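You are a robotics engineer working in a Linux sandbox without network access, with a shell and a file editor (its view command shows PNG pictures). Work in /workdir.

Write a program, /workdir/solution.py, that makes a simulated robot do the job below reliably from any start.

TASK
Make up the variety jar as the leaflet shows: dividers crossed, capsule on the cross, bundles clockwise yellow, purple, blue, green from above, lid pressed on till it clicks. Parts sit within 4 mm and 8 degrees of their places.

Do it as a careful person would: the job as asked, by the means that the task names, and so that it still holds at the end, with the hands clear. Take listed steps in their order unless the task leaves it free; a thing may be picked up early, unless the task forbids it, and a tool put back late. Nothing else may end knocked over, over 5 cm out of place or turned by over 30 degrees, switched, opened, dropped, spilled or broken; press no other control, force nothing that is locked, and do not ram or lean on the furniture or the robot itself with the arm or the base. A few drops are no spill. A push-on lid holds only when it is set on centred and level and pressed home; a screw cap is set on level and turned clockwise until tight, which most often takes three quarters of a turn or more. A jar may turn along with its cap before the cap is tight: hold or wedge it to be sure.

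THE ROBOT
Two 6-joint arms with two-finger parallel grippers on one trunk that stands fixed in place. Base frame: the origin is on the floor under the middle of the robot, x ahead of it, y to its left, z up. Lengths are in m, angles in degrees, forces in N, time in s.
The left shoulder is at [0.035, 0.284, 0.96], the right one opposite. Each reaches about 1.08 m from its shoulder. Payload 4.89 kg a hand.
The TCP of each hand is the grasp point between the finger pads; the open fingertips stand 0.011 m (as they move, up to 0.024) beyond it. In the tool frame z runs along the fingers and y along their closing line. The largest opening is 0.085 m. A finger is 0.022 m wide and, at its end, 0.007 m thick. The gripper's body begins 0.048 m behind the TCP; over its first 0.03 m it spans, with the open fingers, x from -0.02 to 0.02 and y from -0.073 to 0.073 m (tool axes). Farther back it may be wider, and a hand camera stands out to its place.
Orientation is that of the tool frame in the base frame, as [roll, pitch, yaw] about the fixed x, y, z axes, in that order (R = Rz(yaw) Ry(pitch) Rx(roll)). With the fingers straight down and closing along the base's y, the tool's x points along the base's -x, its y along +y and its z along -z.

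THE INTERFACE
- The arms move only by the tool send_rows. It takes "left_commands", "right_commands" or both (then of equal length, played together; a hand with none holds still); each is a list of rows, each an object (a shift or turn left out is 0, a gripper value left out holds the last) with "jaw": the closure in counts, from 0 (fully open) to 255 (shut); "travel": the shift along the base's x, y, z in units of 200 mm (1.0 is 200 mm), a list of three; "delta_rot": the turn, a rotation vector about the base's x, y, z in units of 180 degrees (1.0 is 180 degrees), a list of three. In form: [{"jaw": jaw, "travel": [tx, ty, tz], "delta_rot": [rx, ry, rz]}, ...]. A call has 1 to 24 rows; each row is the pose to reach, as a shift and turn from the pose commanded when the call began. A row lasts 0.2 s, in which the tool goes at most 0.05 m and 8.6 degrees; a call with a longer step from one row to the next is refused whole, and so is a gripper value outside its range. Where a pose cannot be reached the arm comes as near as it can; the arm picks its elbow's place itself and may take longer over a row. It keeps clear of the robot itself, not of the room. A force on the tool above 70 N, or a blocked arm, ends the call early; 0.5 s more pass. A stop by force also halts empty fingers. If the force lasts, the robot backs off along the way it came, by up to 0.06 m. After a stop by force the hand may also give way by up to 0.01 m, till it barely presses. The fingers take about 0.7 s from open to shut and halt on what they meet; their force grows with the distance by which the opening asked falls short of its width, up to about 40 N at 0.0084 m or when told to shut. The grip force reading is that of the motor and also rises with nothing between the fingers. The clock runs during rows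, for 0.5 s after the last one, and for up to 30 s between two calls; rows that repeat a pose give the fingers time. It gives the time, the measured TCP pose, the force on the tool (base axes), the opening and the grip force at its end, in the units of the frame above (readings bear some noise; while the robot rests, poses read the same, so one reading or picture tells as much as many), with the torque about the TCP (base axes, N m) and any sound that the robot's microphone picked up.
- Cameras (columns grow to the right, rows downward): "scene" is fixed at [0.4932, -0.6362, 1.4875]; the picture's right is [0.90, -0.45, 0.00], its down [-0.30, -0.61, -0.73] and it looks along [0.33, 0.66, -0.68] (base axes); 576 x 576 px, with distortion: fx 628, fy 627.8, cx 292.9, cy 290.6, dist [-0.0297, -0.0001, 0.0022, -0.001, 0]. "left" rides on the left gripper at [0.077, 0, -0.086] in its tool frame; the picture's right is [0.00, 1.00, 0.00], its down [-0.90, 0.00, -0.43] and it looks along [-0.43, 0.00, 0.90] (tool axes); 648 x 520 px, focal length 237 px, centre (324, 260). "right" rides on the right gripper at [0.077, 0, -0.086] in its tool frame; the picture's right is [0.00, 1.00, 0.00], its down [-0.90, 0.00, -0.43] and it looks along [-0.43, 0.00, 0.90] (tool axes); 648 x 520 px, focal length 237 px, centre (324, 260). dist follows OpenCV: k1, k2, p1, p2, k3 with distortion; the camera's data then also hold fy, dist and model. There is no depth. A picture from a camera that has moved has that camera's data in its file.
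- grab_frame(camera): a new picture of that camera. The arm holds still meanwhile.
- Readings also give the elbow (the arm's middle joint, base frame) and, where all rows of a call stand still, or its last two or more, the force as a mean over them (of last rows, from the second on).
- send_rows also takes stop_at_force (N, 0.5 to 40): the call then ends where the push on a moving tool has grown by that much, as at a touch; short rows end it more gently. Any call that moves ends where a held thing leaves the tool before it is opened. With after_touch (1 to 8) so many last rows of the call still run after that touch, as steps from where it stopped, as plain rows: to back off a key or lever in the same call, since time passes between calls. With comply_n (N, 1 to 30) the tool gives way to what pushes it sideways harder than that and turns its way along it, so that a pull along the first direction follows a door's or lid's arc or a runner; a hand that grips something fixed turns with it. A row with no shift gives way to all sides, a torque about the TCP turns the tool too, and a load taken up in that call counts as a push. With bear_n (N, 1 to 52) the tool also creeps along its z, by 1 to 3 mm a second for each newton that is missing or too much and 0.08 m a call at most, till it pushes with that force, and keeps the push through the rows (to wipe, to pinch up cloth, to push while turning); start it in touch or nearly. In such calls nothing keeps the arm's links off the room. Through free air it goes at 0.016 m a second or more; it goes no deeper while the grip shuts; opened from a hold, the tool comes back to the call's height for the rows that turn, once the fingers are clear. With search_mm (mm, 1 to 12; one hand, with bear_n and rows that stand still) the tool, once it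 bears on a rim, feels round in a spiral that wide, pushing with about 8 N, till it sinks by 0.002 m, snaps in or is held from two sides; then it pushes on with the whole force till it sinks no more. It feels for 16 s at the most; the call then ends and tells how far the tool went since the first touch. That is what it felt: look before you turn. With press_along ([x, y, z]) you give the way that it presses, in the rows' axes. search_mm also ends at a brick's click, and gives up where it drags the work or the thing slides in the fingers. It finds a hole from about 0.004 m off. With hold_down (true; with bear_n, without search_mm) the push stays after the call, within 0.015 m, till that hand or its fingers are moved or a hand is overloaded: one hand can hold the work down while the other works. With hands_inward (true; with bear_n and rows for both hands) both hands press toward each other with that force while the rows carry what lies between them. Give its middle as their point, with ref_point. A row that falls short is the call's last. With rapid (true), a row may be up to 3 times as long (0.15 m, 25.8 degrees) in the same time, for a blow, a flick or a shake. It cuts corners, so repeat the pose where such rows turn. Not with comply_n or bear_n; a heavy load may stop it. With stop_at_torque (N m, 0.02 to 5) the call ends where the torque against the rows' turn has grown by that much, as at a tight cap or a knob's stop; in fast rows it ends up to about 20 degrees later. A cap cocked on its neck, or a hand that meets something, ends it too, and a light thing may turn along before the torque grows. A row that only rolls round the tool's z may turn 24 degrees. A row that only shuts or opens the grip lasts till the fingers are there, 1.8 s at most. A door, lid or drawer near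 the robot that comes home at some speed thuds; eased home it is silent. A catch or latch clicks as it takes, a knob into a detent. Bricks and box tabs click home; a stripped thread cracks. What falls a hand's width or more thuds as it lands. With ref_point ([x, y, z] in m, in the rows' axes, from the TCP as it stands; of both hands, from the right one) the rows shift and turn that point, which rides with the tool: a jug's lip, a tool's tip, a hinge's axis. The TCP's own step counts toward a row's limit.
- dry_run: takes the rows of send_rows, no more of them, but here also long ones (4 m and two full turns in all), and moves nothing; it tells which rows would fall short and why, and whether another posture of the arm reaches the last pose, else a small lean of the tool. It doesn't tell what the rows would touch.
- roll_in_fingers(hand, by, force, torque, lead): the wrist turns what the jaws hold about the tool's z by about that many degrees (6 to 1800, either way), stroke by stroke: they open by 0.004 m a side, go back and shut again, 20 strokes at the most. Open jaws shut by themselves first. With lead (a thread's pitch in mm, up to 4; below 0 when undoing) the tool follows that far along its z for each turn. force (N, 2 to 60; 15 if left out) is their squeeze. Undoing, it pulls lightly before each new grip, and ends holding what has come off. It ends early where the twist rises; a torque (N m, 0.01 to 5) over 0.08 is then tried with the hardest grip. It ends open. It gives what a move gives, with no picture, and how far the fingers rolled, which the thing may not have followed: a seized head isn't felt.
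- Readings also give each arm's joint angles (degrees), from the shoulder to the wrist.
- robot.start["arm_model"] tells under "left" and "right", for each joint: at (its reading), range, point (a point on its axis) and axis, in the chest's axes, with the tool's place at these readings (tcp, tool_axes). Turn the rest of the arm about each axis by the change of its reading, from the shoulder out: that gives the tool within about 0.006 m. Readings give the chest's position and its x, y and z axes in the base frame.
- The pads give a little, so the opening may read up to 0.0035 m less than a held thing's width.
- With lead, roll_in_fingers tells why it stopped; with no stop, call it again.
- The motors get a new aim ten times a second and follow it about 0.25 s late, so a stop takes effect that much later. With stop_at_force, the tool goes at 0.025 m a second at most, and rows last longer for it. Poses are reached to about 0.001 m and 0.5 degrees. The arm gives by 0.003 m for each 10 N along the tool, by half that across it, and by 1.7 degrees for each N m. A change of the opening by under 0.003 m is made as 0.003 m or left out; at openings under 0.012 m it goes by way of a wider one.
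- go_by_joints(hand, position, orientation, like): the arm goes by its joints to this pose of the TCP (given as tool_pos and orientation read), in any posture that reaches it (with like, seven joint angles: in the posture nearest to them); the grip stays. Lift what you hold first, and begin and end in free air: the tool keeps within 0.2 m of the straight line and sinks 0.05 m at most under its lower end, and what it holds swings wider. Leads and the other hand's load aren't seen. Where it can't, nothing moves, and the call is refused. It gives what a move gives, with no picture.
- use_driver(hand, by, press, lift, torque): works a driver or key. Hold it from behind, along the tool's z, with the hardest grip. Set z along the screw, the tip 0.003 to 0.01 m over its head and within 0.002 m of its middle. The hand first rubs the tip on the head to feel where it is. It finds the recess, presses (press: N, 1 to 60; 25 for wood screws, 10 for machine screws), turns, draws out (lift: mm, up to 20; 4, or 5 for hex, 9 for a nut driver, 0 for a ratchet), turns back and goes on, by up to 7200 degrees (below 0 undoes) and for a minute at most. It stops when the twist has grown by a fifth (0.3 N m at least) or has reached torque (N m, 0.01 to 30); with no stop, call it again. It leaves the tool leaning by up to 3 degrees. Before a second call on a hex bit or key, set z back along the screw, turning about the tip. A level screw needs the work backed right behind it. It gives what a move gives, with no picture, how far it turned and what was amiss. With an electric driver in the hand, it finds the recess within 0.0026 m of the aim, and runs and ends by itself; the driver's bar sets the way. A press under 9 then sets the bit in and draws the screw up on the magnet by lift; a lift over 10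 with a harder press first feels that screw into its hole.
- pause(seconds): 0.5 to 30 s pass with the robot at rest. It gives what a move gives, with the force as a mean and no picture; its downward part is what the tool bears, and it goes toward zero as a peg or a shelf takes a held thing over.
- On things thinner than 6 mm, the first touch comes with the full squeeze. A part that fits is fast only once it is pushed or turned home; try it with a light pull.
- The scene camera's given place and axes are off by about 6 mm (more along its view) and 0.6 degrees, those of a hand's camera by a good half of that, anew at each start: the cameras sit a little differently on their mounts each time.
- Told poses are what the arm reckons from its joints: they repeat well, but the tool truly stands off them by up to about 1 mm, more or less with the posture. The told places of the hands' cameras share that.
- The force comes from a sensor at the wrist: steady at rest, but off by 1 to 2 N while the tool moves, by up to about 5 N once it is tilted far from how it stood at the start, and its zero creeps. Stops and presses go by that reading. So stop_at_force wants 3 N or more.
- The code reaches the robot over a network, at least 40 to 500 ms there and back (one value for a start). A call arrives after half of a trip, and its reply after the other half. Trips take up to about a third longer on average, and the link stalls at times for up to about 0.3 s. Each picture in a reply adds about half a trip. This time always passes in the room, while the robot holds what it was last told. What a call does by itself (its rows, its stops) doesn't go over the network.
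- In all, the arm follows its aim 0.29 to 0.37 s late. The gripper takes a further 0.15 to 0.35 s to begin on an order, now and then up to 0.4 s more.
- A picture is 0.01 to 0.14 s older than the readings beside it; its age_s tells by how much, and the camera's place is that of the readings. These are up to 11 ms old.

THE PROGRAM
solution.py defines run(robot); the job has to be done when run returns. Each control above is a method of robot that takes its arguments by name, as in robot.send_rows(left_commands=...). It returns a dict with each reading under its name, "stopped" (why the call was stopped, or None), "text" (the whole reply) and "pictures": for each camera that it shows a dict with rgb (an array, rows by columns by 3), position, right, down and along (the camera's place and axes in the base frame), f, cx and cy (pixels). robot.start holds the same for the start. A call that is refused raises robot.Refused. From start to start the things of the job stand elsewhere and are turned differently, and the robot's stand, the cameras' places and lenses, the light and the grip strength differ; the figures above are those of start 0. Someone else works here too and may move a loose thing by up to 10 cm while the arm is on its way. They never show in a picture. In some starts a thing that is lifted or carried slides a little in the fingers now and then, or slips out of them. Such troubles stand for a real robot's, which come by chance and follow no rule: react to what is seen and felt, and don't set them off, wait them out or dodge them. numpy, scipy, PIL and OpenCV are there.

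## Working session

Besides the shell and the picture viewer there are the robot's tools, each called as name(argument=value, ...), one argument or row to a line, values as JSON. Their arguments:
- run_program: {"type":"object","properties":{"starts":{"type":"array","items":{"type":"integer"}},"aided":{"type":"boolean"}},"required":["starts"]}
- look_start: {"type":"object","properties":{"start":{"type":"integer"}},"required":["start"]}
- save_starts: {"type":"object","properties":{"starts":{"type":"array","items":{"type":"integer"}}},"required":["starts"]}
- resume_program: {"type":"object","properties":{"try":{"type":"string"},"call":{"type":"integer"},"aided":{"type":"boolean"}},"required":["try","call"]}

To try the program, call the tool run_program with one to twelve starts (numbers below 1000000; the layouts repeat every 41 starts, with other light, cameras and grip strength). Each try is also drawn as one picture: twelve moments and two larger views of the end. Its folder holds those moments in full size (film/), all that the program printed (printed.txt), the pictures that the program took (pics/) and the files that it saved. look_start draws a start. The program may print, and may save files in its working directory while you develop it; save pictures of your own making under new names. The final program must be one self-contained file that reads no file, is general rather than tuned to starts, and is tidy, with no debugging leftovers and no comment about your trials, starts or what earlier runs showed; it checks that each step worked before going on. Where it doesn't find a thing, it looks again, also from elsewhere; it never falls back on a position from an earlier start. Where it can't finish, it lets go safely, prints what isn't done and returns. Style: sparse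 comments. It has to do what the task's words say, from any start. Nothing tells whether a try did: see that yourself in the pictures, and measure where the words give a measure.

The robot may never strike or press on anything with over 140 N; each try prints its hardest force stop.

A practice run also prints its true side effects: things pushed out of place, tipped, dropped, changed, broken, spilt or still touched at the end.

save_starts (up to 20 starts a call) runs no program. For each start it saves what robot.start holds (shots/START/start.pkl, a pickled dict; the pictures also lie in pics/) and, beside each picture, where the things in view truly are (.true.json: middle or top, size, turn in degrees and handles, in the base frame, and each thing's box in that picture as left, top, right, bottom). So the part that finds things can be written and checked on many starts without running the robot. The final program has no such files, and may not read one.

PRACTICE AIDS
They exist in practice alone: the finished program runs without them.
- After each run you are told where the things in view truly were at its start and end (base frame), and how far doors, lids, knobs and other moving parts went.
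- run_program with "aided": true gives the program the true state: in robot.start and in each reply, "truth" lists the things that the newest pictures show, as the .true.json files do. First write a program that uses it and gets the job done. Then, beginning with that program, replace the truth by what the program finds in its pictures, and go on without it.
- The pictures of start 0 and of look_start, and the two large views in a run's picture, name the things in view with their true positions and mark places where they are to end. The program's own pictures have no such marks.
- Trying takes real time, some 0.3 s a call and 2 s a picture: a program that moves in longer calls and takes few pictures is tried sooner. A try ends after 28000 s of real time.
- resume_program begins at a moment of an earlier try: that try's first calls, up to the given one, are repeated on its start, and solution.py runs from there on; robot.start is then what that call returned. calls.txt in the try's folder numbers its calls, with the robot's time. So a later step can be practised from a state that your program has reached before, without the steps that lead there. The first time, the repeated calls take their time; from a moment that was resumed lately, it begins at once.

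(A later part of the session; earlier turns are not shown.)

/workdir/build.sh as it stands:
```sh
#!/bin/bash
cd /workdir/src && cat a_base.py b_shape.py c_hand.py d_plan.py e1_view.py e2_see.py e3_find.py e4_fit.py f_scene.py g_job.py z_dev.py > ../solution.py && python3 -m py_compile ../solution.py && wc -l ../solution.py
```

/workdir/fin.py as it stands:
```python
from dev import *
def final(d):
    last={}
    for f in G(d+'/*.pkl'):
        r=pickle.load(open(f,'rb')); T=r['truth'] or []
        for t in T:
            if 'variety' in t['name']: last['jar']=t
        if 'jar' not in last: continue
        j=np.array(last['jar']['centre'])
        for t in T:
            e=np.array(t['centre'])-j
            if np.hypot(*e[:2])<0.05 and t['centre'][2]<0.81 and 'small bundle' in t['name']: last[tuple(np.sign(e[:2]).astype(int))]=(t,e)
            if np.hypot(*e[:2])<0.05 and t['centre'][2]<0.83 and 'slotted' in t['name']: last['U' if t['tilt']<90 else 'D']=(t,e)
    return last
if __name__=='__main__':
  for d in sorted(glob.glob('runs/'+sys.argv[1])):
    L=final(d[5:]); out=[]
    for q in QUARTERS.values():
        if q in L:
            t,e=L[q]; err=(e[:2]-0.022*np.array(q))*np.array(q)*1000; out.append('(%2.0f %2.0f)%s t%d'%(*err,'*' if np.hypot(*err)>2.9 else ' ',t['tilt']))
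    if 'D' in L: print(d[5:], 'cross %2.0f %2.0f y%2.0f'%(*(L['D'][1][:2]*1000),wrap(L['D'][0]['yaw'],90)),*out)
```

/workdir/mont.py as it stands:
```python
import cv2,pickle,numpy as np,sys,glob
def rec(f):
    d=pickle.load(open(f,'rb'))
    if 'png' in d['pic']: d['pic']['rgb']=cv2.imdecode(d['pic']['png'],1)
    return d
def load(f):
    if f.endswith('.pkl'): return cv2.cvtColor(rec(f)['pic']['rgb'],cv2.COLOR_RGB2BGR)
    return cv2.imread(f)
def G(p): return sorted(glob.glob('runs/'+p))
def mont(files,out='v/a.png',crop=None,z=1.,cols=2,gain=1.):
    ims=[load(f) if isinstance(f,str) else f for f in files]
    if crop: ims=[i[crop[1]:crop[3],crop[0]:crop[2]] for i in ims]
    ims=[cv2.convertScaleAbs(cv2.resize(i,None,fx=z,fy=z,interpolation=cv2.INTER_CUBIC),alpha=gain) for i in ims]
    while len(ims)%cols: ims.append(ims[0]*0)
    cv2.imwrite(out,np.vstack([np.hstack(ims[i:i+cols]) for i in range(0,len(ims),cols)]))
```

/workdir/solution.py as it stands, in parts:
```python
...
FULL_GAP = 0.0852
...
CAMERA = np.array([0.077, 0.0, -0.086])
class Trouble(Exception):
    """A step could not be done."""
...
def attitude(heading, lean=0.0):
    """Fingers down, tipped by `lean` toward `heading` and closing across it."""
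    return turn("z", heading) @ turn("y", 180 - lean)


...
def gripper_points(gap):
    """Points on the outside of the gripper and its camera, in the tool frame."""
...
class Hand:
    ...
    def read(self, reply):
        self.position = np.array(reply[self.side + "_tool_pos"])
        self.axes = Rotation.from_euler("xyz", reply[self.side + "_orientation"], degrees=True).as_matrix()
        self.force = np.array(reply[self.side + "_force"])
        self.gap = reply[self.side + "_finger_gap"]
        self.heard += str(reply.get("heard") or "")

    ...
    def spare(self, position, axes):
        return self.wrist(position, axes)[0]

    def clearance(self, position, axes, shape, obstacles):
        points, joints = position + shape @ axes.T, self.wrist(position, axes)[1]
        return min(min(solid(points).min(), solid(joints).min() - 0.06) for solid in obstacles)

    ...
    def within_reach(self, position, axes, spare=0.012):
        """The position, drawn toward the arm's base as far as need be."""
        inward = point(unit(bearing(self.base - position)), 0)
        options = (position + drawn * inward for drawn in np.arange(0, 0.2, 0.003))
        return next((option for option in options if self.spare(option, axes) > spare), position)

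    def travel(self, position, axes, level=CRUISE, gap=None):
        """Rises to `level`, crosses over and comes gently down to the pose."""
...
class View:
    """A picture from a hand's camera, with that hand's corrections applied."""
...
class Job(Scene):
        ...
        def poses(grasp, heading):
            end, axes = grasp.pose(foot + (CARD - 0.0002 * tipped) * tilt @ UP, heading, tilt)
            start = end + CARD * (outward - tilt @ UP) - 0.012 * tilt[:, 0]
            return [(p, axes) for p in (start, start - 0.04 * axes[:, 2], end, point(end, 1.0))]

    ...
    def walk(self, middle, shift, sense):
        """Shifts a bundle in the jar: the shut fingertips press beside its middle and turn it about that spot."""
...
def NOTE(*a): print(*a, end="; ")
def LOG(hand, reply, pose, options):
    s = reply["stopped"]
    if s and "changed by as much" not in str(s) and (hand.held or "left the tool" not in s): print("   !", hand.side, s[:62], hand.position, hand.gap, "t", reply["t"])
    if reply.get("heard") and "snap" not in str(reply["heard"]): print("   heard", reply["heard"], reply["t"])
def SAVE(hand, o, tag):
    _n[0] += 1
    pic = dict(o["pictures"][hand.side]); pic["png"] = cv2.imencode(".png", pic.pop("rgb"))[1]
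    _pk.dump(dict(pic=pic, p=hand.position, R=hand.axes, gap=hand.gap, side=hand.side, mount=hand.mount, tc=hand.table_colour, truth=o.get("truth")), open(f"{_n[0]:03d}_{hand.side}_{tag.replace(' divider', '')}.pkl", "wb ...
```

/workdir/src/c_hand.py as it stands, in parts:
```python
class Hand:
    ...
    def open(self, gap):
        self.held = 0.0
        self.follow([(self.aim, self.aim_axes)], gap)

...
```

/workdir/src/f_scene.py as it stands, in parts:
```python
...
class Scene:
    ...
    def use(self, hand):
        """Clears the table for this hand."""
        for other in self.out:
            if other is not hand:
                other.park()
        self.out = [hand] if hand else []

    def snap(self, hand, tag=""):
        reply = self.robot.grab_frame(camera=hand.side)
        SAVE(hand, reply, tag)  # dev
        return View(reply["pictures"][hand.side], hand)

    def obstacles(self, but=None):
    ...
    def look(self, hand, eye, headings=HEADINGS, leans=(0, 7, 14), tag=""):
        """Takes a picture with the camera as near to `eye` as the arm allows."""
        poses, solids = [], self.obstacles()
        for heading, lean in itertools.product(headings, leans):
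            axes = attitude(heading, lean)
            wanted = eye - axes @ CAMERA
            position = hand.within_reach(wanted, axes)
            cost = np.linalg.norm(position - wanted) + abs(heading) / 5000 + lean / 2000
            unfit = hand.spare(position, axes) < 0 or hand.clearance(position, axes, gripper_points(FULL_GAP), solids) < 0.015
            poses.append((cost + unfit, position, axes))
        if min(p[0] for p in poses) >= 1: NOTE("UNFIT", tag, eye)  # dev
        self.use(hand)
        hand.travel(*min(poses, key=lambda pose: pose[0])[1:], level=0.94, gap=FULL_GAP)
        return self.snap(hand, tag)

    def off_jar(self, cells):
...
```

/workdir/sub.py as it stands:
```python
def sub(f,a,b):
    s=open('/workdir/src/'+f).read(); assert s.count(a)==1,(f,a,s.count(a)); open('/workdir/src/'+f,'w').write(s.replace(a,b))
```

run_program(
  starts=[104,105,106,107,108,109,110,111,152,164,165,183],
  aided=true,
)

```text
start 104: the program ran to its end; ended at 467 s after 242 calls; force stops 0; side effects: none; picture: runs/082_start104/film.png
truly, at the start (base frame, m): slotted divider middle [0.785, 0.274, 0.798], turned -105.0 degrees; slotted divider middle [0.843, 0.259, 0.798], turned -105.0 degrees; drying capsule middle [0.972, 0.146, 0.752], turned 91.0 degrees; small bundle middle [0.906, -0.418, 0.799], turned -89.0 degrees; small bundle middle [0.795, -0.356, 0.799], turned -77.0 degrees; small bundle middle [0.82, -0.443, 0.799], turned -65.0 degrees; small bundle middle [0.881, -0.331, 0.799], turned -53.0 degrees; knobbed copper lid middle [0.87, 0.465, 0.757], turned 159.0 degrees; divider stand middle [0.814, 0.267, 0.755], turned -105.0 degrees
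truly, at the end (base frame, m): slotted divider middle [0.827, -0.019, 0.8], turned -90.0 degrees; slotted divider middle [0.827, -0.019, 0.8], turned 180.0 degrees; small bundle middle [0.805, 0.004, 0.805], turned -88.0 degrees; small bundle middle [0.804, -0.041, 0.805], turned -82.0 degrees; small bundle middle [0.85, -0.041, 0.805], turned -48.0 degrees; knobbed copper lid middle [0.826, -0.02, 0.894], turned 159.0 degrees
mesh 4; peck 0 [0. 0.] slide 1 sunk 10.5; 0.9; lid [0. 0.] 19 -1.0;

start 105: the program ran to its end; ended at 558 s after 256 calls; force stops 0; side effects: none; picture: runs/082_start105/film.png
truly, at the start (base frame, m): slotted divider middle [0.784, 0.393, 0.798], turned -99.0 degrees; slotted divider middle [0.843, 0.384, 0.798], turned -99.0 degrees; drying capsule middle [0.788, -0.005, 0.752], turned -43.0 degrees; small bundle middle [0.907, -0.326, 0.799], turned -115.0 degrees; small bundle middle [0.834, -0.222, 0.799], turned -103.0 degrees; small bundle middle [0.818, -0.31, 0.799], turned -91.0 degrees; small bundle middle [0.923, -0.237, 0.799], turned -79.0 degrees; knobbed copper lid middle [0.663, 0.377, 0.757], turned 14.0 degrees; bundle tray middle [0.87, -0.274, 0.748], turned -100.0 degrees; variety jar middle [0.775, 0.08, 0.817], turned -90.0 degrees; divider stand middle [0.813, 0.388, 0.755], turned -99.0 degrees
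truly, at the end (base frame, m): slotted divider middle [0.777, 0.079, 0.8], turned -90.0 degrees; slotted divider middle [0.777, 0.079, 0.8], turned -180.0 degrees; small bundle middle [0.755, 0.101, 0.805], turned -87.0 degrees; small bundle middle [0.754, 0.058, 0.805], turned -99.0 degrees; small bundle middle [0.799, 0.057, 0.805], turned -91.0 degrees; small bundle middle [0.799, 0.101, 0.805], turned -77.0 degrees; knobbed copper lid middle [0.776, 0.08, 0.894], turned 14.0 degrees
mesh 4; right 100 20 0 -0.0075 0.0175; peck 0 [0. 0.] slide 1 sunk 10.1; 1.3; lid [0. 0.] 19 0.0;

start 106: the program ran to its end; ended at 509 s after 269 calls; force stops 0; side effects: none; picture: runs/082_start106/film.png
truly, at the start (base frame, m): slotted divider middle [0.712, 0.238, 0.798], turned -103.0 degrees; slotted divider middle [0.771, 0.225, 0.798], turned -103.0 degrees; drying capsule middle [0.722, -0.149, 0.752], turned -57.0 degrees; small bundle middle [0.923, -0.402, 0.799], turned -73.0 degrees; small bundle middle [0.798, -0.375, 0.799], turned -61.0 degrees; small bundle middle [0.847, -0.451, 0.799], turned -49.0 degrees; small bundle middle [0.874, -0.326, 0.799], turned -37.0 degrees; knobbed copper lid middle [0.929, 0.481, 0.757], turned 44.0 degrees; variety jar middle [0.775, -0.02, 0.817], turned -90.0 degrees; divider stand middle [0.742, 0.231, 0.755], turned -103.0 degrees; bundle tray middle [0.861, -0.389, 0.748], turned -58.0 degrees
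truly, at the end (base frame, m): slotted divider middle [0.775, -0.021, 0.8], turned -90.0 degrees; slotted divider middle [0.775, -0.021, 0.8], turned -179.0 degrees; small bundle middle [0.753, 0.001, 0.805], turned -76.0 degrees; small bundle middle [0.752, -0.044, 0.805], turned -52.0 degrees; small bundle middle [0.796, -0.043, 0.805], turned -52.0 degrees; small bundle middle [0.798, 0.0, 0.805], turned -30.0 degrees; knobbed copper lid middle [0.775, -0.021, 0.894], turned 44.0 degrees
mesh 5; capsule: it has moved
peck 0 [0.  1.1] slide -3 sunk 7.0; 1.1; lid [0. 0.] 19 -1.4;

start 107: the program ran to its end; ended at 467 s after 243 calls; force stops 0; side effects: none; picture: runs/082_start107/film.png
truly, at the start (base frame, m): slotted divider middle [0.789, 0.222, 0.798], turned -85.0 degrees; slotted divider middle [0.848, 0.227, 0.798], turned -85.0 degrees; drying capsule middle [0.847, 0.485, 0.752], turned 54.0 degrees; small bundle middle [0.767, -0.198, 0.799], turned -110.0 degrees; small bundle middle [0.685, -0.101, 0.799], turned -98.0 degrees; small bundle middle [0.678, -0.191, 0.799], turned -86.0 degrees; small bundle middle [0.775, -0.109, 0.799], turned -74.0 degrees; knobbed copper lid middle [0.951, 0.451, 0.757], turned 18.0 degrees; bundle tray middle [0.726, -0.15, 0.748], turned -95.0 degrees; variety jar middle [0.775, 0.08, 0.817], turned -90.0 degrees; divider stand middle [0.818, 0.224, 0.755], turned -85.0 degrees
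truly, at the end (base frame, m): slotted divider middle [0.775, 0.078, 0.8], turned 89.0 degrees; slotted divider middle [0.775, 0.078, 0.8], turned -2.0 degrees; small bundle middle [0.755, 0.101, 0.805], turned -69.0 degrees; small bundle middle [0.754, 0.056, 0.805], turned -103.0 degrees; small bundle middle [0.797, 0.056, 0.805], turned -84.0 degrees; knobbed copper lid middle [0.775, 0.079, 0.894], turned 18.0 degrees
mesh 4; peck 0 [0. 0.] slide 2 sunk 10.7; 1.3; lid [0. 0.] 19 -0.2;

start 108: the program ran to its end; ended at 485 s after 243 calls; force stops 0; side effects: none; picture: runs/082_start108/film.png
truly, at the start (base frame, m): slotted divider middle [0.715, 0.319, 0.798], turned -88.0 degrees; slotted divider middle [0.775, 0.321, 0.798], turned -88.0 degrees; drying capsule middle [0.724, 0.214, 0.752], turned 64.0 degrees; small bundle middle [0.804, -0.285, 0.799], turned -87.0 degrees; small bundle middle [0.69, -0.228, 0.799], turned -75.0 degrees; small bundle middle [0.718, -0.313, 0.799], turned -63.0 degrees; small bundle middle [0.775, -0.199, 0.799], turned -51.0 degrees; knobbed copper lid middle [0.855, 0.484, 0.757], turned -60.0 degrees; bundle tray middle [0.747, -0.256, 0.748], turned -72.0 degrees; divider stand middle [0.745, 0.32, 0.755], turned -88.0 degrees; variety jar middle [0.775, 0.03, 0.817], turned -90.0 degrees
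truly, at the end (base frame, m): slotted divider middle [0.776, 0.03, 0.8], turned 89.0 degrees; slotted divider middle [0.776, 0.03, 0.8], turned -1.0 degrees; small bundle middle [0.754, 0.053, 0.805], turned -74.0 degrees; small bundle middle [0.752, 0.008, 0.805], turned -79.0 degrees; small bundle middle [0.798, 0.007, 0.805], turned -59.0 degrees; knobbed copper lid middle [0.776, 0.03, 0.894], turned -60.0 degrees
mesh 4; peck 0 [0. 0.] slide 2 sunk 10.0; 0.9; lid [0. 0.] 19 -2.1;

start 109: the program ran to its end; ended at 582 s after 259 calls; force stops 0; side effects: none; picture: runs/082_start109/film.png
truly, at the start (base frame, m): slotted divider middle [0.805, 0.262, 0.798], turned -110.0 degrees; slotted divider middle [0.861, 0.241, 0.798], turned -110.0 degrees; drying capsule middle [0.612, 0.074, 0.752], turned 176.0 degrees; small bundle middle [0.842, -0.3, 0.799], turned -101.0 degrees; small bundle middle [0.746, -0.217, 0.799], turned -89.0 degrees; small bundle middle [0.752, -0.306, 0.799], turned -77.0 degrees; small bundle middle [0.836, -0.211, 0.799], turned -65.0 degrees; knobbed copper lid middle [0.756, 0.41, 0.757], turned 0.0 degrees; bundle tray middle [0.794, -0.258, 0.748], turned -86.0 degrees; variety jar middle [0.775, 0.03, 0.817], turned -90.0 degrees
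truly, at the end (base frame, m): slotted divider middle [0.776, 0.031, 0.8], turned -90.0 degrees; slotted divider middle [0.776, 0.031, 0.8], turned -179.0 degrees; small bundle middle [0.754, 0.054, 0.805], turned -101.0 degrees; small bundle middle [0.754, 0.01, 0.805], turned -89.0 degrees; small bundle middle [0.798, 0.01, 0.805], turned -81.0 degrees; knobbed copper lid middle [0.776, 0.031, 0.894], turned 0.0 degrees
   ! left stopped in row 3 (left hand): the held thing left the tool; th [0.803 0.263 0.903] 0.0 t 115.2
slot-up divider: it slipped out of the fingers
mesh 4; peck 0 [0. 0.] slide 1 sunk 10.3; 1.4; lid [0. 0.] 19 0.1;

start 110: the program ran to its end; ended at 451 s after 247 calls; force stops 0; side effects: none; picture: runs/082_start110/film.png
truly, at the start (base frame, m): slotted divider middle [0.833, 0.196, 0.798], turned -82.0 degrees; slotted divider middle [0.892, 0.205, 0.798], turned -82.0 degrees; drying capsule middle [0.643, -0.105, 0.752], turned 178.0 degrees; small bundle middle [0.824, -0.321, 0.799], turned -119.0 degrees; small bundle middle [0.758, -0.212, 0.799], turned -107.0 degrees; small bundle middle [0.737, -0.299, 0.799], turned -95.0 degrees; small bundle middle [0.845, -0.233, 0.799], turned -83.0 degrees; knobbed copper lid middle [0.861, 0.438, 0.757], turned 45.0 degrees; divider stand middle [0.862, 0.2, 0.755], turned -82.0 degrees; variety jar middle [0.775, -0.02, 0.817], turned -90.0 degrees
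truly, at the end (base frame, m): slotted divider middle [0.776, -0.02, 0.8], turned 90.0 degrees; slotted divider middle [0.776, -0.02, 0.8], turned 0.0 degrees; small bundle middle [0.753, 0.004, 0.805], turned -128.0 degrees; small bundle middle [0.754, -0.042, 0.805], turned -100.0 degrees; small bundle middle [0.798, -0.041, 0.805], turned -98.0 degrees; knobbed copper lid middle [0.775, -0.02, 0.894], turned 45.0 degrees
mesh 5; peck 0 [0. 0.] slide 3 sunk 10.8; -3.6; lid [0. 0.] 19 -5.0;

start 111: the program ran to its end; ended at 611 s after 267 calls; force stops 0; side effects: none; picture: runs/082_start111/film.png
truly, at the start (base frame, m): slotted divider middle [0.72, 0.306, 0.798], turned -80.0 degrees; slotted divider middle [0.779, 0.317, 0.798], turned -80.0 degrees; drying capsule middle [0.829, 0.216, 0.752], turned -112.0 degrees; small bundle middle [0.914, -0.306, 0.799], turned -117.0 degrees; small bundle middle [0.844, -0.2, 0.799], turned -105.0 degrees; small bundle middle [0.826, -0.288, 0.799], turned -93.0 degrees; small bundle middle [0.933, -0.218, 0.799], turned -81.0 degrees; knobbed copper lid middle [0.821, 0.514, 0.757], turned -78.0 degrees; divider stand middle [0.749, 0.312, 0.755], turned -80.0 degrees; variety jar middle [0.825, 0.08, 0.817], turned -90.0 degrees
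truly, at the end (base frame, m): slotted divider middle [0.825, 0.08, 0.8], turned 90.0 degrees; slotted divider middle [0.824, 0.08, 0.8], turned 0.0 degrees; small bundle middle [0.802, 0.101, 0.805], turned -105.0 degrees; small bundle middle [0.803, 0.057, 0.805], turned -97.0 degrees; small bundle middle [0.846, 0.057, 0.805], turned -65.0 degrees; knobbed copper lid middle [0.825, 0.08, 0.894], turned -78.0 degrees
mesh 4; capsule: it has moved
peck 0 [0. 0.] slide 1 sunk 10.7; walk [22.212 19.662] [-0.3  2.4] 13.1 0 0 15.0 [-30. -17.]; 0.9; lid [0. 0.] 19 -0.5;

start 152: the program ran to its end; ended at 578 s after 287 calls; force stops 0; side effects: none; picture: runs/082_start152/film.png
truly, at the start (base frame, m): slotted divider middle [0.72, 0.306, 0.798], turned -80.0 degrees; slotted divider middle [0.779, 0.317, 0.798], turned -80.0 degrees; drying capsule middle [0.829, 0.216, 0.752], turned -112.0 degrees; small bundle middle [0.914, -0.306, 0.799], turned -117.0 degrees; small bundle middle [0.844, -0.2, 0.799], turned -105.0 degrees; small bundle middle [0.826, -0.288, 0.799], turned -93.0 degrees; small bundle middle [0.933, -0.218, 0.799], turned -81.0 degrees; knobbed copper lid middle [0.821, 0.514, 0.757], turned -78.0 degrees; divider stand middle [0.749, 0.312, 0.755], turned -80.0 degrees; variety jar middle [0.825, 0.08, 0.817], turned -90.0 degrees
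truly, at the end (base frame, m): slotted divider middle [0.825, 0.079, 0.8], turned 90.0 degrees; slotted divider middle [0.825, 0.079, 0.8], turned -2.0 degrees; small bundle middle [0.802, 0.102, 0.805], turned -104.0 degrees; small bundle middle [0.803, 0.057, 0.805], turned -99.0 degrees; small bundle middle [0.846, 0.058, 0.805], turned -74.0 degrees; knobbed copper lid middle [0.825, 0.08, 0.894], turned -80.0 degrees
   ! left stopped in row 3 (left hand): the held thing left the tool; th [0.717 0.306 0.903] 0.0 t 93.6
slot-up divider: it slipped out of the fingers
   ! left stopped in row 3 (left hand): the held thing left the tool; th [0.717 0.306 0.903] 0.0 t 122.7
slot-up divider: it slipped out of the fingers
mesh 5; peck 0 [0. 0.] slide 4 sunk 10.8; walk [24.11  18.472] [-1.2  2.7] 13.1 0 0 15.0 [-45. -29.]; -6.0; lid [0. 0.] 19 -7.6;

start 164: the program ran to its end; ended at 604 s after 299 calls; force stops 0; side effects: none; picture: runs/082_start164/film.png
truly, at the start (base frame, m): slotted divider middle [0.807, 0.26, 0.798], turned -68.0 degrees; slotted divider middle [0.862, 0.282, 0.798], turned -68.0 degrees; drying capsule middle [0.799, -0.052, 0.752], turned 126.0 degrees; small bundle middle [0.85, -0.297, 0.799], turned -73.0 degrees; small bundle middle [0.726, -0.267, 0.799], turned -61.0 degrees; small bundle middle [0.773, -0.344, 0.799], turned -49.0 degrees; small bundle middle [0.803, -0.22, 0.799], turned -37.0 degrees; knobbed copper lid middle [0.754, 0.448, 0.757], turned 8.0 degrees; variety jar middle [0.775, 0.03, 0.817], turned -90.0 degrees; bundle tray middle [0.788, -0.282, 0.748], turned -58.0 degrees; divider stand middle [0.835, 0.271, 0.755], turned -68.0 degrees
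truly, at the end (base frame, m): slotted divider middle [0.775, 0.03, 0.8], turned 90.0 degrees; slotted divider middle [0.775, 0.03, 0.8], turned 0.0 degrees; small bundle middle [0.753, 0.052, 0.805], turned -80.0 degrees; small bundle middle [0.753, 0.007, 0.805], turned -55.0 degrees; small bundle middle [0.797, 0.008, 0.805], turned -60.0 degrees; knobbed copper lid middle [0.775, 0.03, 0.894], turned 9.0 degrees
   ! left stopped in row 3 (left hand): the held thing left the tool; th [0.804 0.26  0.903] 0.0 t 96.7
slot-up divider: it slipped out of the fingers
slot-down divider: it slipped out of the fingers
mesh 4; right 105 20 0 -0.0075 0.0178; peck 0 [0. 0.] slide 1 sunk 10.4; -2.3; lid [0. 0.] 19 -4.2;

start 165: the program ran to its end; ended at 484 s after 245 calls; force stops 0; side effects: none; picture: runs/082_start165/film.png
truly, at the start (base frame, m): slotted divider middle [0.718, 0.231, 0.798], turned -83.0 degrees; slotted divider middle [0.777, 0.238, 0.798], turned -83.0 degrees; drying capsule middle [0.903, 0.146, 0.752], turned 129.0 degrees; small bundle middle [0.906, -0.332, 0.799], turned -100.0 degrees; small bundle middle [0.808, -0.25, 0.799], turned -88.0 degrees; small bundle middle [0.816, -0.34, 0.799], turned -76.0 degrees; small bundle middle [0.898, -0.243, 0.799], turned -64.0 degrees; knobbed copper lid middle [0.766, 0.54, 0.757], turned -173.0 degrees; divider stand middle [0.747, 0.234, 0.755], turned -83.0 degrees; variety jar middle [0.775, 0.08, 0.817], turned -90.0 degrees
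truly, at the end (base frame, m): slotted divider middle [0.776, 0.078, 0.8], turned 88.0 degrees; slotted divider middle [0.776, 0.078, 0.8], turned -1.0 degrees; small bundle middle [0.752, 0.102, 0.805], turned -88.0 degrees; small bundle middle [0.754, 0.055, 0.805], turned -76.0 degrees; small bundle middle [0.798, 0.055, 0.805], turned -83.0 degrees; knobbed copper lid middle [0.775, 0.078, 0.894], turned -172.0 degrees
mesh 5; peck 0 [0. 0.] slide 1 sunk 10.3; -4.8; lid [0. 0.] 30 -14.5;

start 183: the program ran to its end; ended at 725 s after 272 calls; force stops 0; side effects: none; picture: runs/082_start183/film.png
truly, at the start (base frame, m): slotted divider middle [0.832, 0.372, 0.798], turned -111.0 degrees; slotted divider middle [0.888, 0.351, 0.798], turned -111.0 degrees; drying capsule middle [0.914, 0.074, 0.752], turned 32.0 degrees; small bundle middle [0.935, -0.319, 0.799], turned -73.0 degrees; small bundle middle [0.811, -0.291, 0.799], turned -61.0 degrees; small bundle middle [0.859, -0.367, 0.799], turned -49.0 degrees; small bundle middle [0.887, -0.243, 0.799], turned -37.0 degrees; knobbed copper lid middle [0.694, 0.284, 0.757], turned 155.0 degrees; variety jar middle [0.825, 0.08, 0.817], turned -90.0 degrees; divider stand middle [0.86, 0.361, 0.755], turned -111.0 degrees
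truly, at the end (base frame, m): slotted divider middle [0.827, 0.079, 0.8], turned -90.0 degrees; slotted divider middle [0.828, 0.079, 0.8], turned -180.0 degrees; small bundle middle [0.804, 0.101, 0.805], turned -67.0 degrees; small bundle middle [0.805, 0.056, 0.805], turned -52.0 degrees; small bundle middle [0.848, 0.057, 0.805], turned -30.0 degrees; small bundle middle [0.85, 0.101, 0.805], turned 9.0 degrees; knobbed copper lid middle [0.827, 0.079, 0.894], turned 155.0 degrees
mesh 5; left -20 5 29 0.0075 0.0175; peck 0 [0. 0.] slide 1 sunk 10.6; walk [22.53 19.23] [0.  2.4] 13.1 0 0 0.0 [-45. -32.]; 1.2; lid [0. 0.] 19 -0.7;
```

```bash
cd /workdir && python3 fin.py '082_*'; python3 - <<'E'
from dev import *
for d in sorted(glob.glob('runs/082_*')):
    last=None
    for f in G(d[5:]+'/*.pkl'):
        r=pickle.load(open(f,'rb')); T=r['truth'] or []
        j=[t for t in T if 'variety' in t['name']]; c=[t for t in T if 'capsule' in t['name']]
        if j and c: last=(f.split('/')[-1],np.round((np.array(c[0]['centre'])-j[0]['centre'])*1000),c[0]['centre'][2],c[0]['tilt'],c[0]['yaw'])
    print(d,last)
E
```

```text
082_start104 cross  1  1 y 0 ( 0  2)  t0 ( 2 -1)  t0 (-0 -1)  t0 (-1  2)  t0
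082_start105 cross  1 -1 y 0 ( 1 -1)  t0 ( 1  1)  t0 ( 0 -0)  t0 (-1 -1)  t0
082_start106 cross  0  0 y 1 ( 1 -1)  t0 (-1 -0)  t0 ( 1  1)  t0 ( 0  0)  t0
082_start107 cross  0 -1 y-2 ( 0 -1)  t0 ( 0  1)  t0 (-1  1)  t0 (-2  0)  t0
082_start108 cross  0  0 y-1 ( 1  0)  t0 ( 0  1)  t0 ( 2 -0)  t0 ( 0  1)  t0
082_start109 cross  0  0 y 1 ( 0  1)  t0 ( 0 -1)  t0 ( 0 -1)  t0 ( 0  1)  t0
082_start110 cross  1  0 y 0 ( 1  0)  t0 ( 1 -1)  t0 (-1  0)  t0 ( 0  2)  t0
082_start111 cross -1  0 y 0 ( 0 -0)  t0 (-1  1)  t0 (-0  1)  t0 ( 1 -1)  t0
082_start152 cross  0 -1 y-2 ( 2 -0)  t0 (-1 -0)  t0 (-0  1)  t0 ( 1 -0)  t0
082_start164 cross  0  0 y 0 ( 0  1)  t0 ( 0 -0)  t0 ( 0  1)  t0 ( 0  0)  t0
082_start165 cross  1  0 y-1 ( 2 -2)  t0 ( 1  1)  t0 (-1  1)  t0 ( 1  2)  t0
082_start183 cross  1  0 y 0 ( 1  0)  t0 (-1 -0)  t0 (-0  1)  t0 ( 1  0)  t0
runs/082_start104 ('073_left_inside.pkl', array([ 1.,  1., 37.]), 0.854, 0, 91.0)
runs/082_start105 ('076_left_inside.pkl', array([ 1., -1., 37.]), 0.854, 0, -180.0)
runs/082_start106 ('077_left_inside.pkl', array([ 0.,  1., 37.]), 0.854, 0, -89.0)
runs/082_start107 ('073_left_inside.pkl', array([ 1., -1., 37.]), 0.854, 0, 89.0)
runs/082_start108 ('073_left_inside.pkl', array([ 0.,  0., 37.]), 0.854, 0, -2.0)
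runs/082_start109 ('079_left_inside.pkl', array([ 0.,  0., 37.]), 0.854, 0, -179.0)
runs/082_start110 ('073_left_inside.pkl', array([ 2.,  0., 37.]), 0.854, 0, -180.0)
runs/082_start111 ('080_left_inside.pkl', array([ 0.,  0., 37.]), 0.854, 0, 0.0)
runs/082_start152 ('086_left_inside.pkl', array([ 1., -1., 37.]), 0.854, 0, -92.0)
runs/082_start164 ('092_left_inside.pkl', array([-1.,  0., 37.]), 0.854, 0, 0.0)
runs/082_start165 ('072_left_inside.pkl', array([ 1.,  0., 37.]), 0.854, 0, 178.0)
runs/082_start183 ('079_left_inside.pkl', array([ 1.,  0., 37.]), 0.854, 0, 89.0)
```

View /workdir/runs/082_start106/film.png

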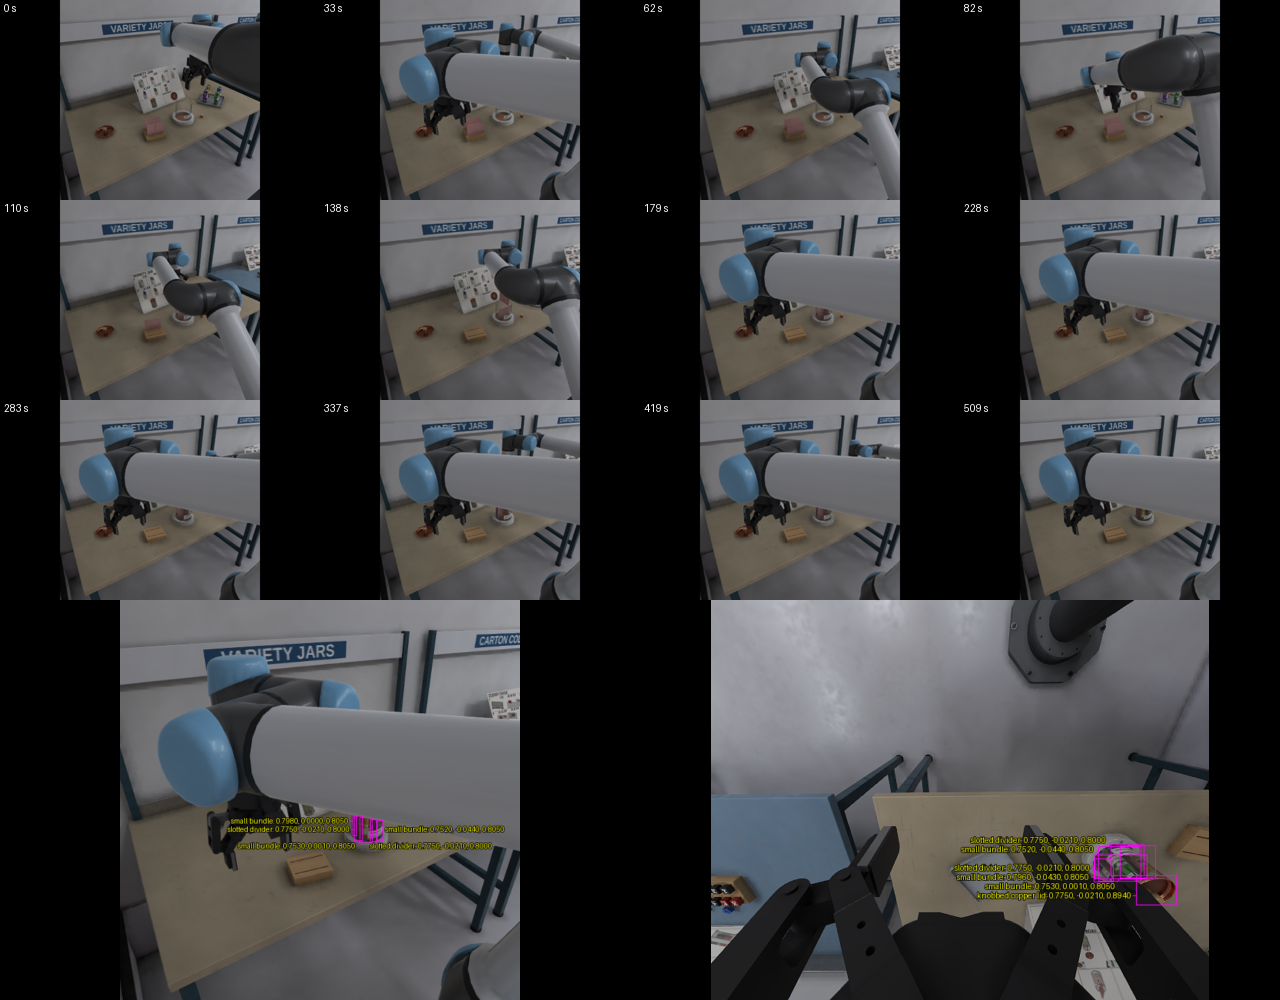

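```bash
cd /workdir && python3 - <<'E'
from sub import sub
sub('f_scene.py','''        poses, solids = [], self.obstacles()
        for heading, lean in itertools.product(headings, leans):
            axes = attitude(heading, lean)
            wanted = eye - axes @ CAMERA
            position = hand.within_reach(wanted, axes)
            cost = np.linalg.norm(position - wanted) + abs(heading) / 5000 + lean / 2000
            unfit = hand.spare(position, axes) < 0 or hand.clearance(position, axes, gripper_points(FULL_GAP), solids) < 0.015
            poses.append((cost + unfit, position, axes))
        if min(p[0] for p in poses) >= 1: NOTE("UNFIT", tag, eye)  # dev
        self.use(hand)
        hand.travel(*min(poses, key=lambda pose: pose[0])[1:], level=0.94, gap=FULL_GAP)
        return self.snap(hand, tag)
''','''        options, solids = [], self.obstacles()
        for back in (0, 0.04, 0.08):
            for heading, lean in itertools.product(headings, leans):
                axes = attitude(heading, lean)
                wanted = eye - axes @ CAMERA
                pose = hand.within_reach(wanted - [back, 0, 0], axes), axes
                if hand.spare(*pose) > 0 and hand.clearance(*pose, gripper_points(FULL_GAP), solids) > 0.015:
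                    options.append((np.linalg.norm(pose[0] - wanted) + abs(heading) / 5000 + lean / 2000, pose))
            if options:
                if back: NOTE("BACK", tag, back)  # dev
                self.use(hand)
                hand.travel(*min(options, key=lambda option: option[0])[1], level=0.94, gap=FULL_GAP)
                return self.snap(hand, tag)
        raise Trouble("there is no room to look at it")
''')
E
cat > final.py <<'E'
import re, py_compile
parts = "a_base b_shape c_hand d_plan e1_view e2_see e3_find e4_fit f_scene g_job".split()
s = "".join(open(f"src/{p}.py").read() for p in parts)
s = "".join(l for l in s.splitlines(True) if not l.rstrip().endswith("# dev"))
s = re.sub(r', tag="[a-z_]*"( \+ name)?', "", s)
s = re.sub(r'self\.snap\(hand, (tag|"[a-z_]+"( \+ name)?)\)', "self.snap(hand)", s)
s = s.replace('''        reply = self.robot.grab_frame(camera=hand.side)
        return View(reply["pictures"][hand.side], hand)
''', '''        return View(self.robot.grab_frame(camera=hand.side)["pictures"][hand.side], hand)
''')
s = s.rstrip() + "\n"
assert not re.search(r"\btag\b|NOTE|LOG\(|SAVE|truth|\bdev\b", s)
open("solution.py", "w").write(s)
py_compile.compile("solution.py", doraise=True)
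print(len(s.splitlines()), "lines")
for i, l in enumerate(s.splitlines(), 1):
    if len(l) > 120: print(i, len(l), l)
E
python3 final.py
python3 - <<'E'
import ast,re,collections
s=open('/workdir/solution.py').read(); t=ast.parse(s)
names=collections.Counter(re.findall(r'[A-Za-z_]\w*',s))
defs=[n.name for n in ast.walk(t) if isinstance(n,(ast.FunctionDef,ast.ClassDef))]
stores={n.id for n in ast.walk(t) if isinstance(n,ast.Name) and isinstance(n.ctx,ast.Store)}|{n.attr for n in ast.walk(t) if isinstance(n,ast.Attribute) and isinstance(n.ctx,ast.Store)}
imps=[a.asname or a.name for n in ast.walk(t) if isinstance(n,(ast.Import,ast.ImportFrom)) for a in n.names]
print('once:',[d for d in list(defs)+list(stores)+imps if names[d]<2])
top={n.name for n in t.body if isinstance(n,(ast.FunctionDef,ast.ClassDef))}
for f in ast.walk(t):
    if isinstance(f,ast.FunctionDef):
        st={n.id for n in ast.walk(f) if isinstance(n,ast.Name) and isinstance(n.ctx,ast.Store)}|{a.arg for a in f.args.args}
        ld={n.id for n in ast.walk(f) if isinstance(n,ast.Name) and isinstance(n.ctx,ast.Load)}
        if st-ld-{'_','self'}: print(f.name,'unused',st-ld-{'_','self'})
        if st&top: print(f.name,'shadows',st&top)
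E
```

```text
1471 lines
352 121                 best, best_score = replace(grasp, heading=heading, goal_heading=goal), grasp.soundness + taking + setting
634 129         face = card_points(x[:3], card_axes(x), np.array([-1, 1, -1, 1]) * CARD / 2, [0, 0] + 2 * [CARD_TOP - STAND_TOP + 0.002])
985 125             edge = top + lift(grid((-0.045, 0.046), (-0.003, 0.0031), 0.001) @ turn("z", -self.card_yaws[name])[:2, :2], 0.0)
1017 122         return lambda grasp: ((h, [grasp.pose(self.tops[name] + z * UP, h) for z in (0, lift)], solids) for h in headings)
1105 122             poses = list(map(Grasp(hand, 0, lean, 0, 0, gap).pose, np.linspace(start, end, 4), np.linspace(*headings, 4)))
once: ['KNOB_RADIUS']
box_points shadows {'grid'}
trace_rim shadows {'ridge'}
likeness shadows {'share'}
fit_outline shadows {'patches'}
from_above shadows {'lift'}
take shadows {'lift'}
straighten unused {'cross'}
in_place unused {'middle'}
```

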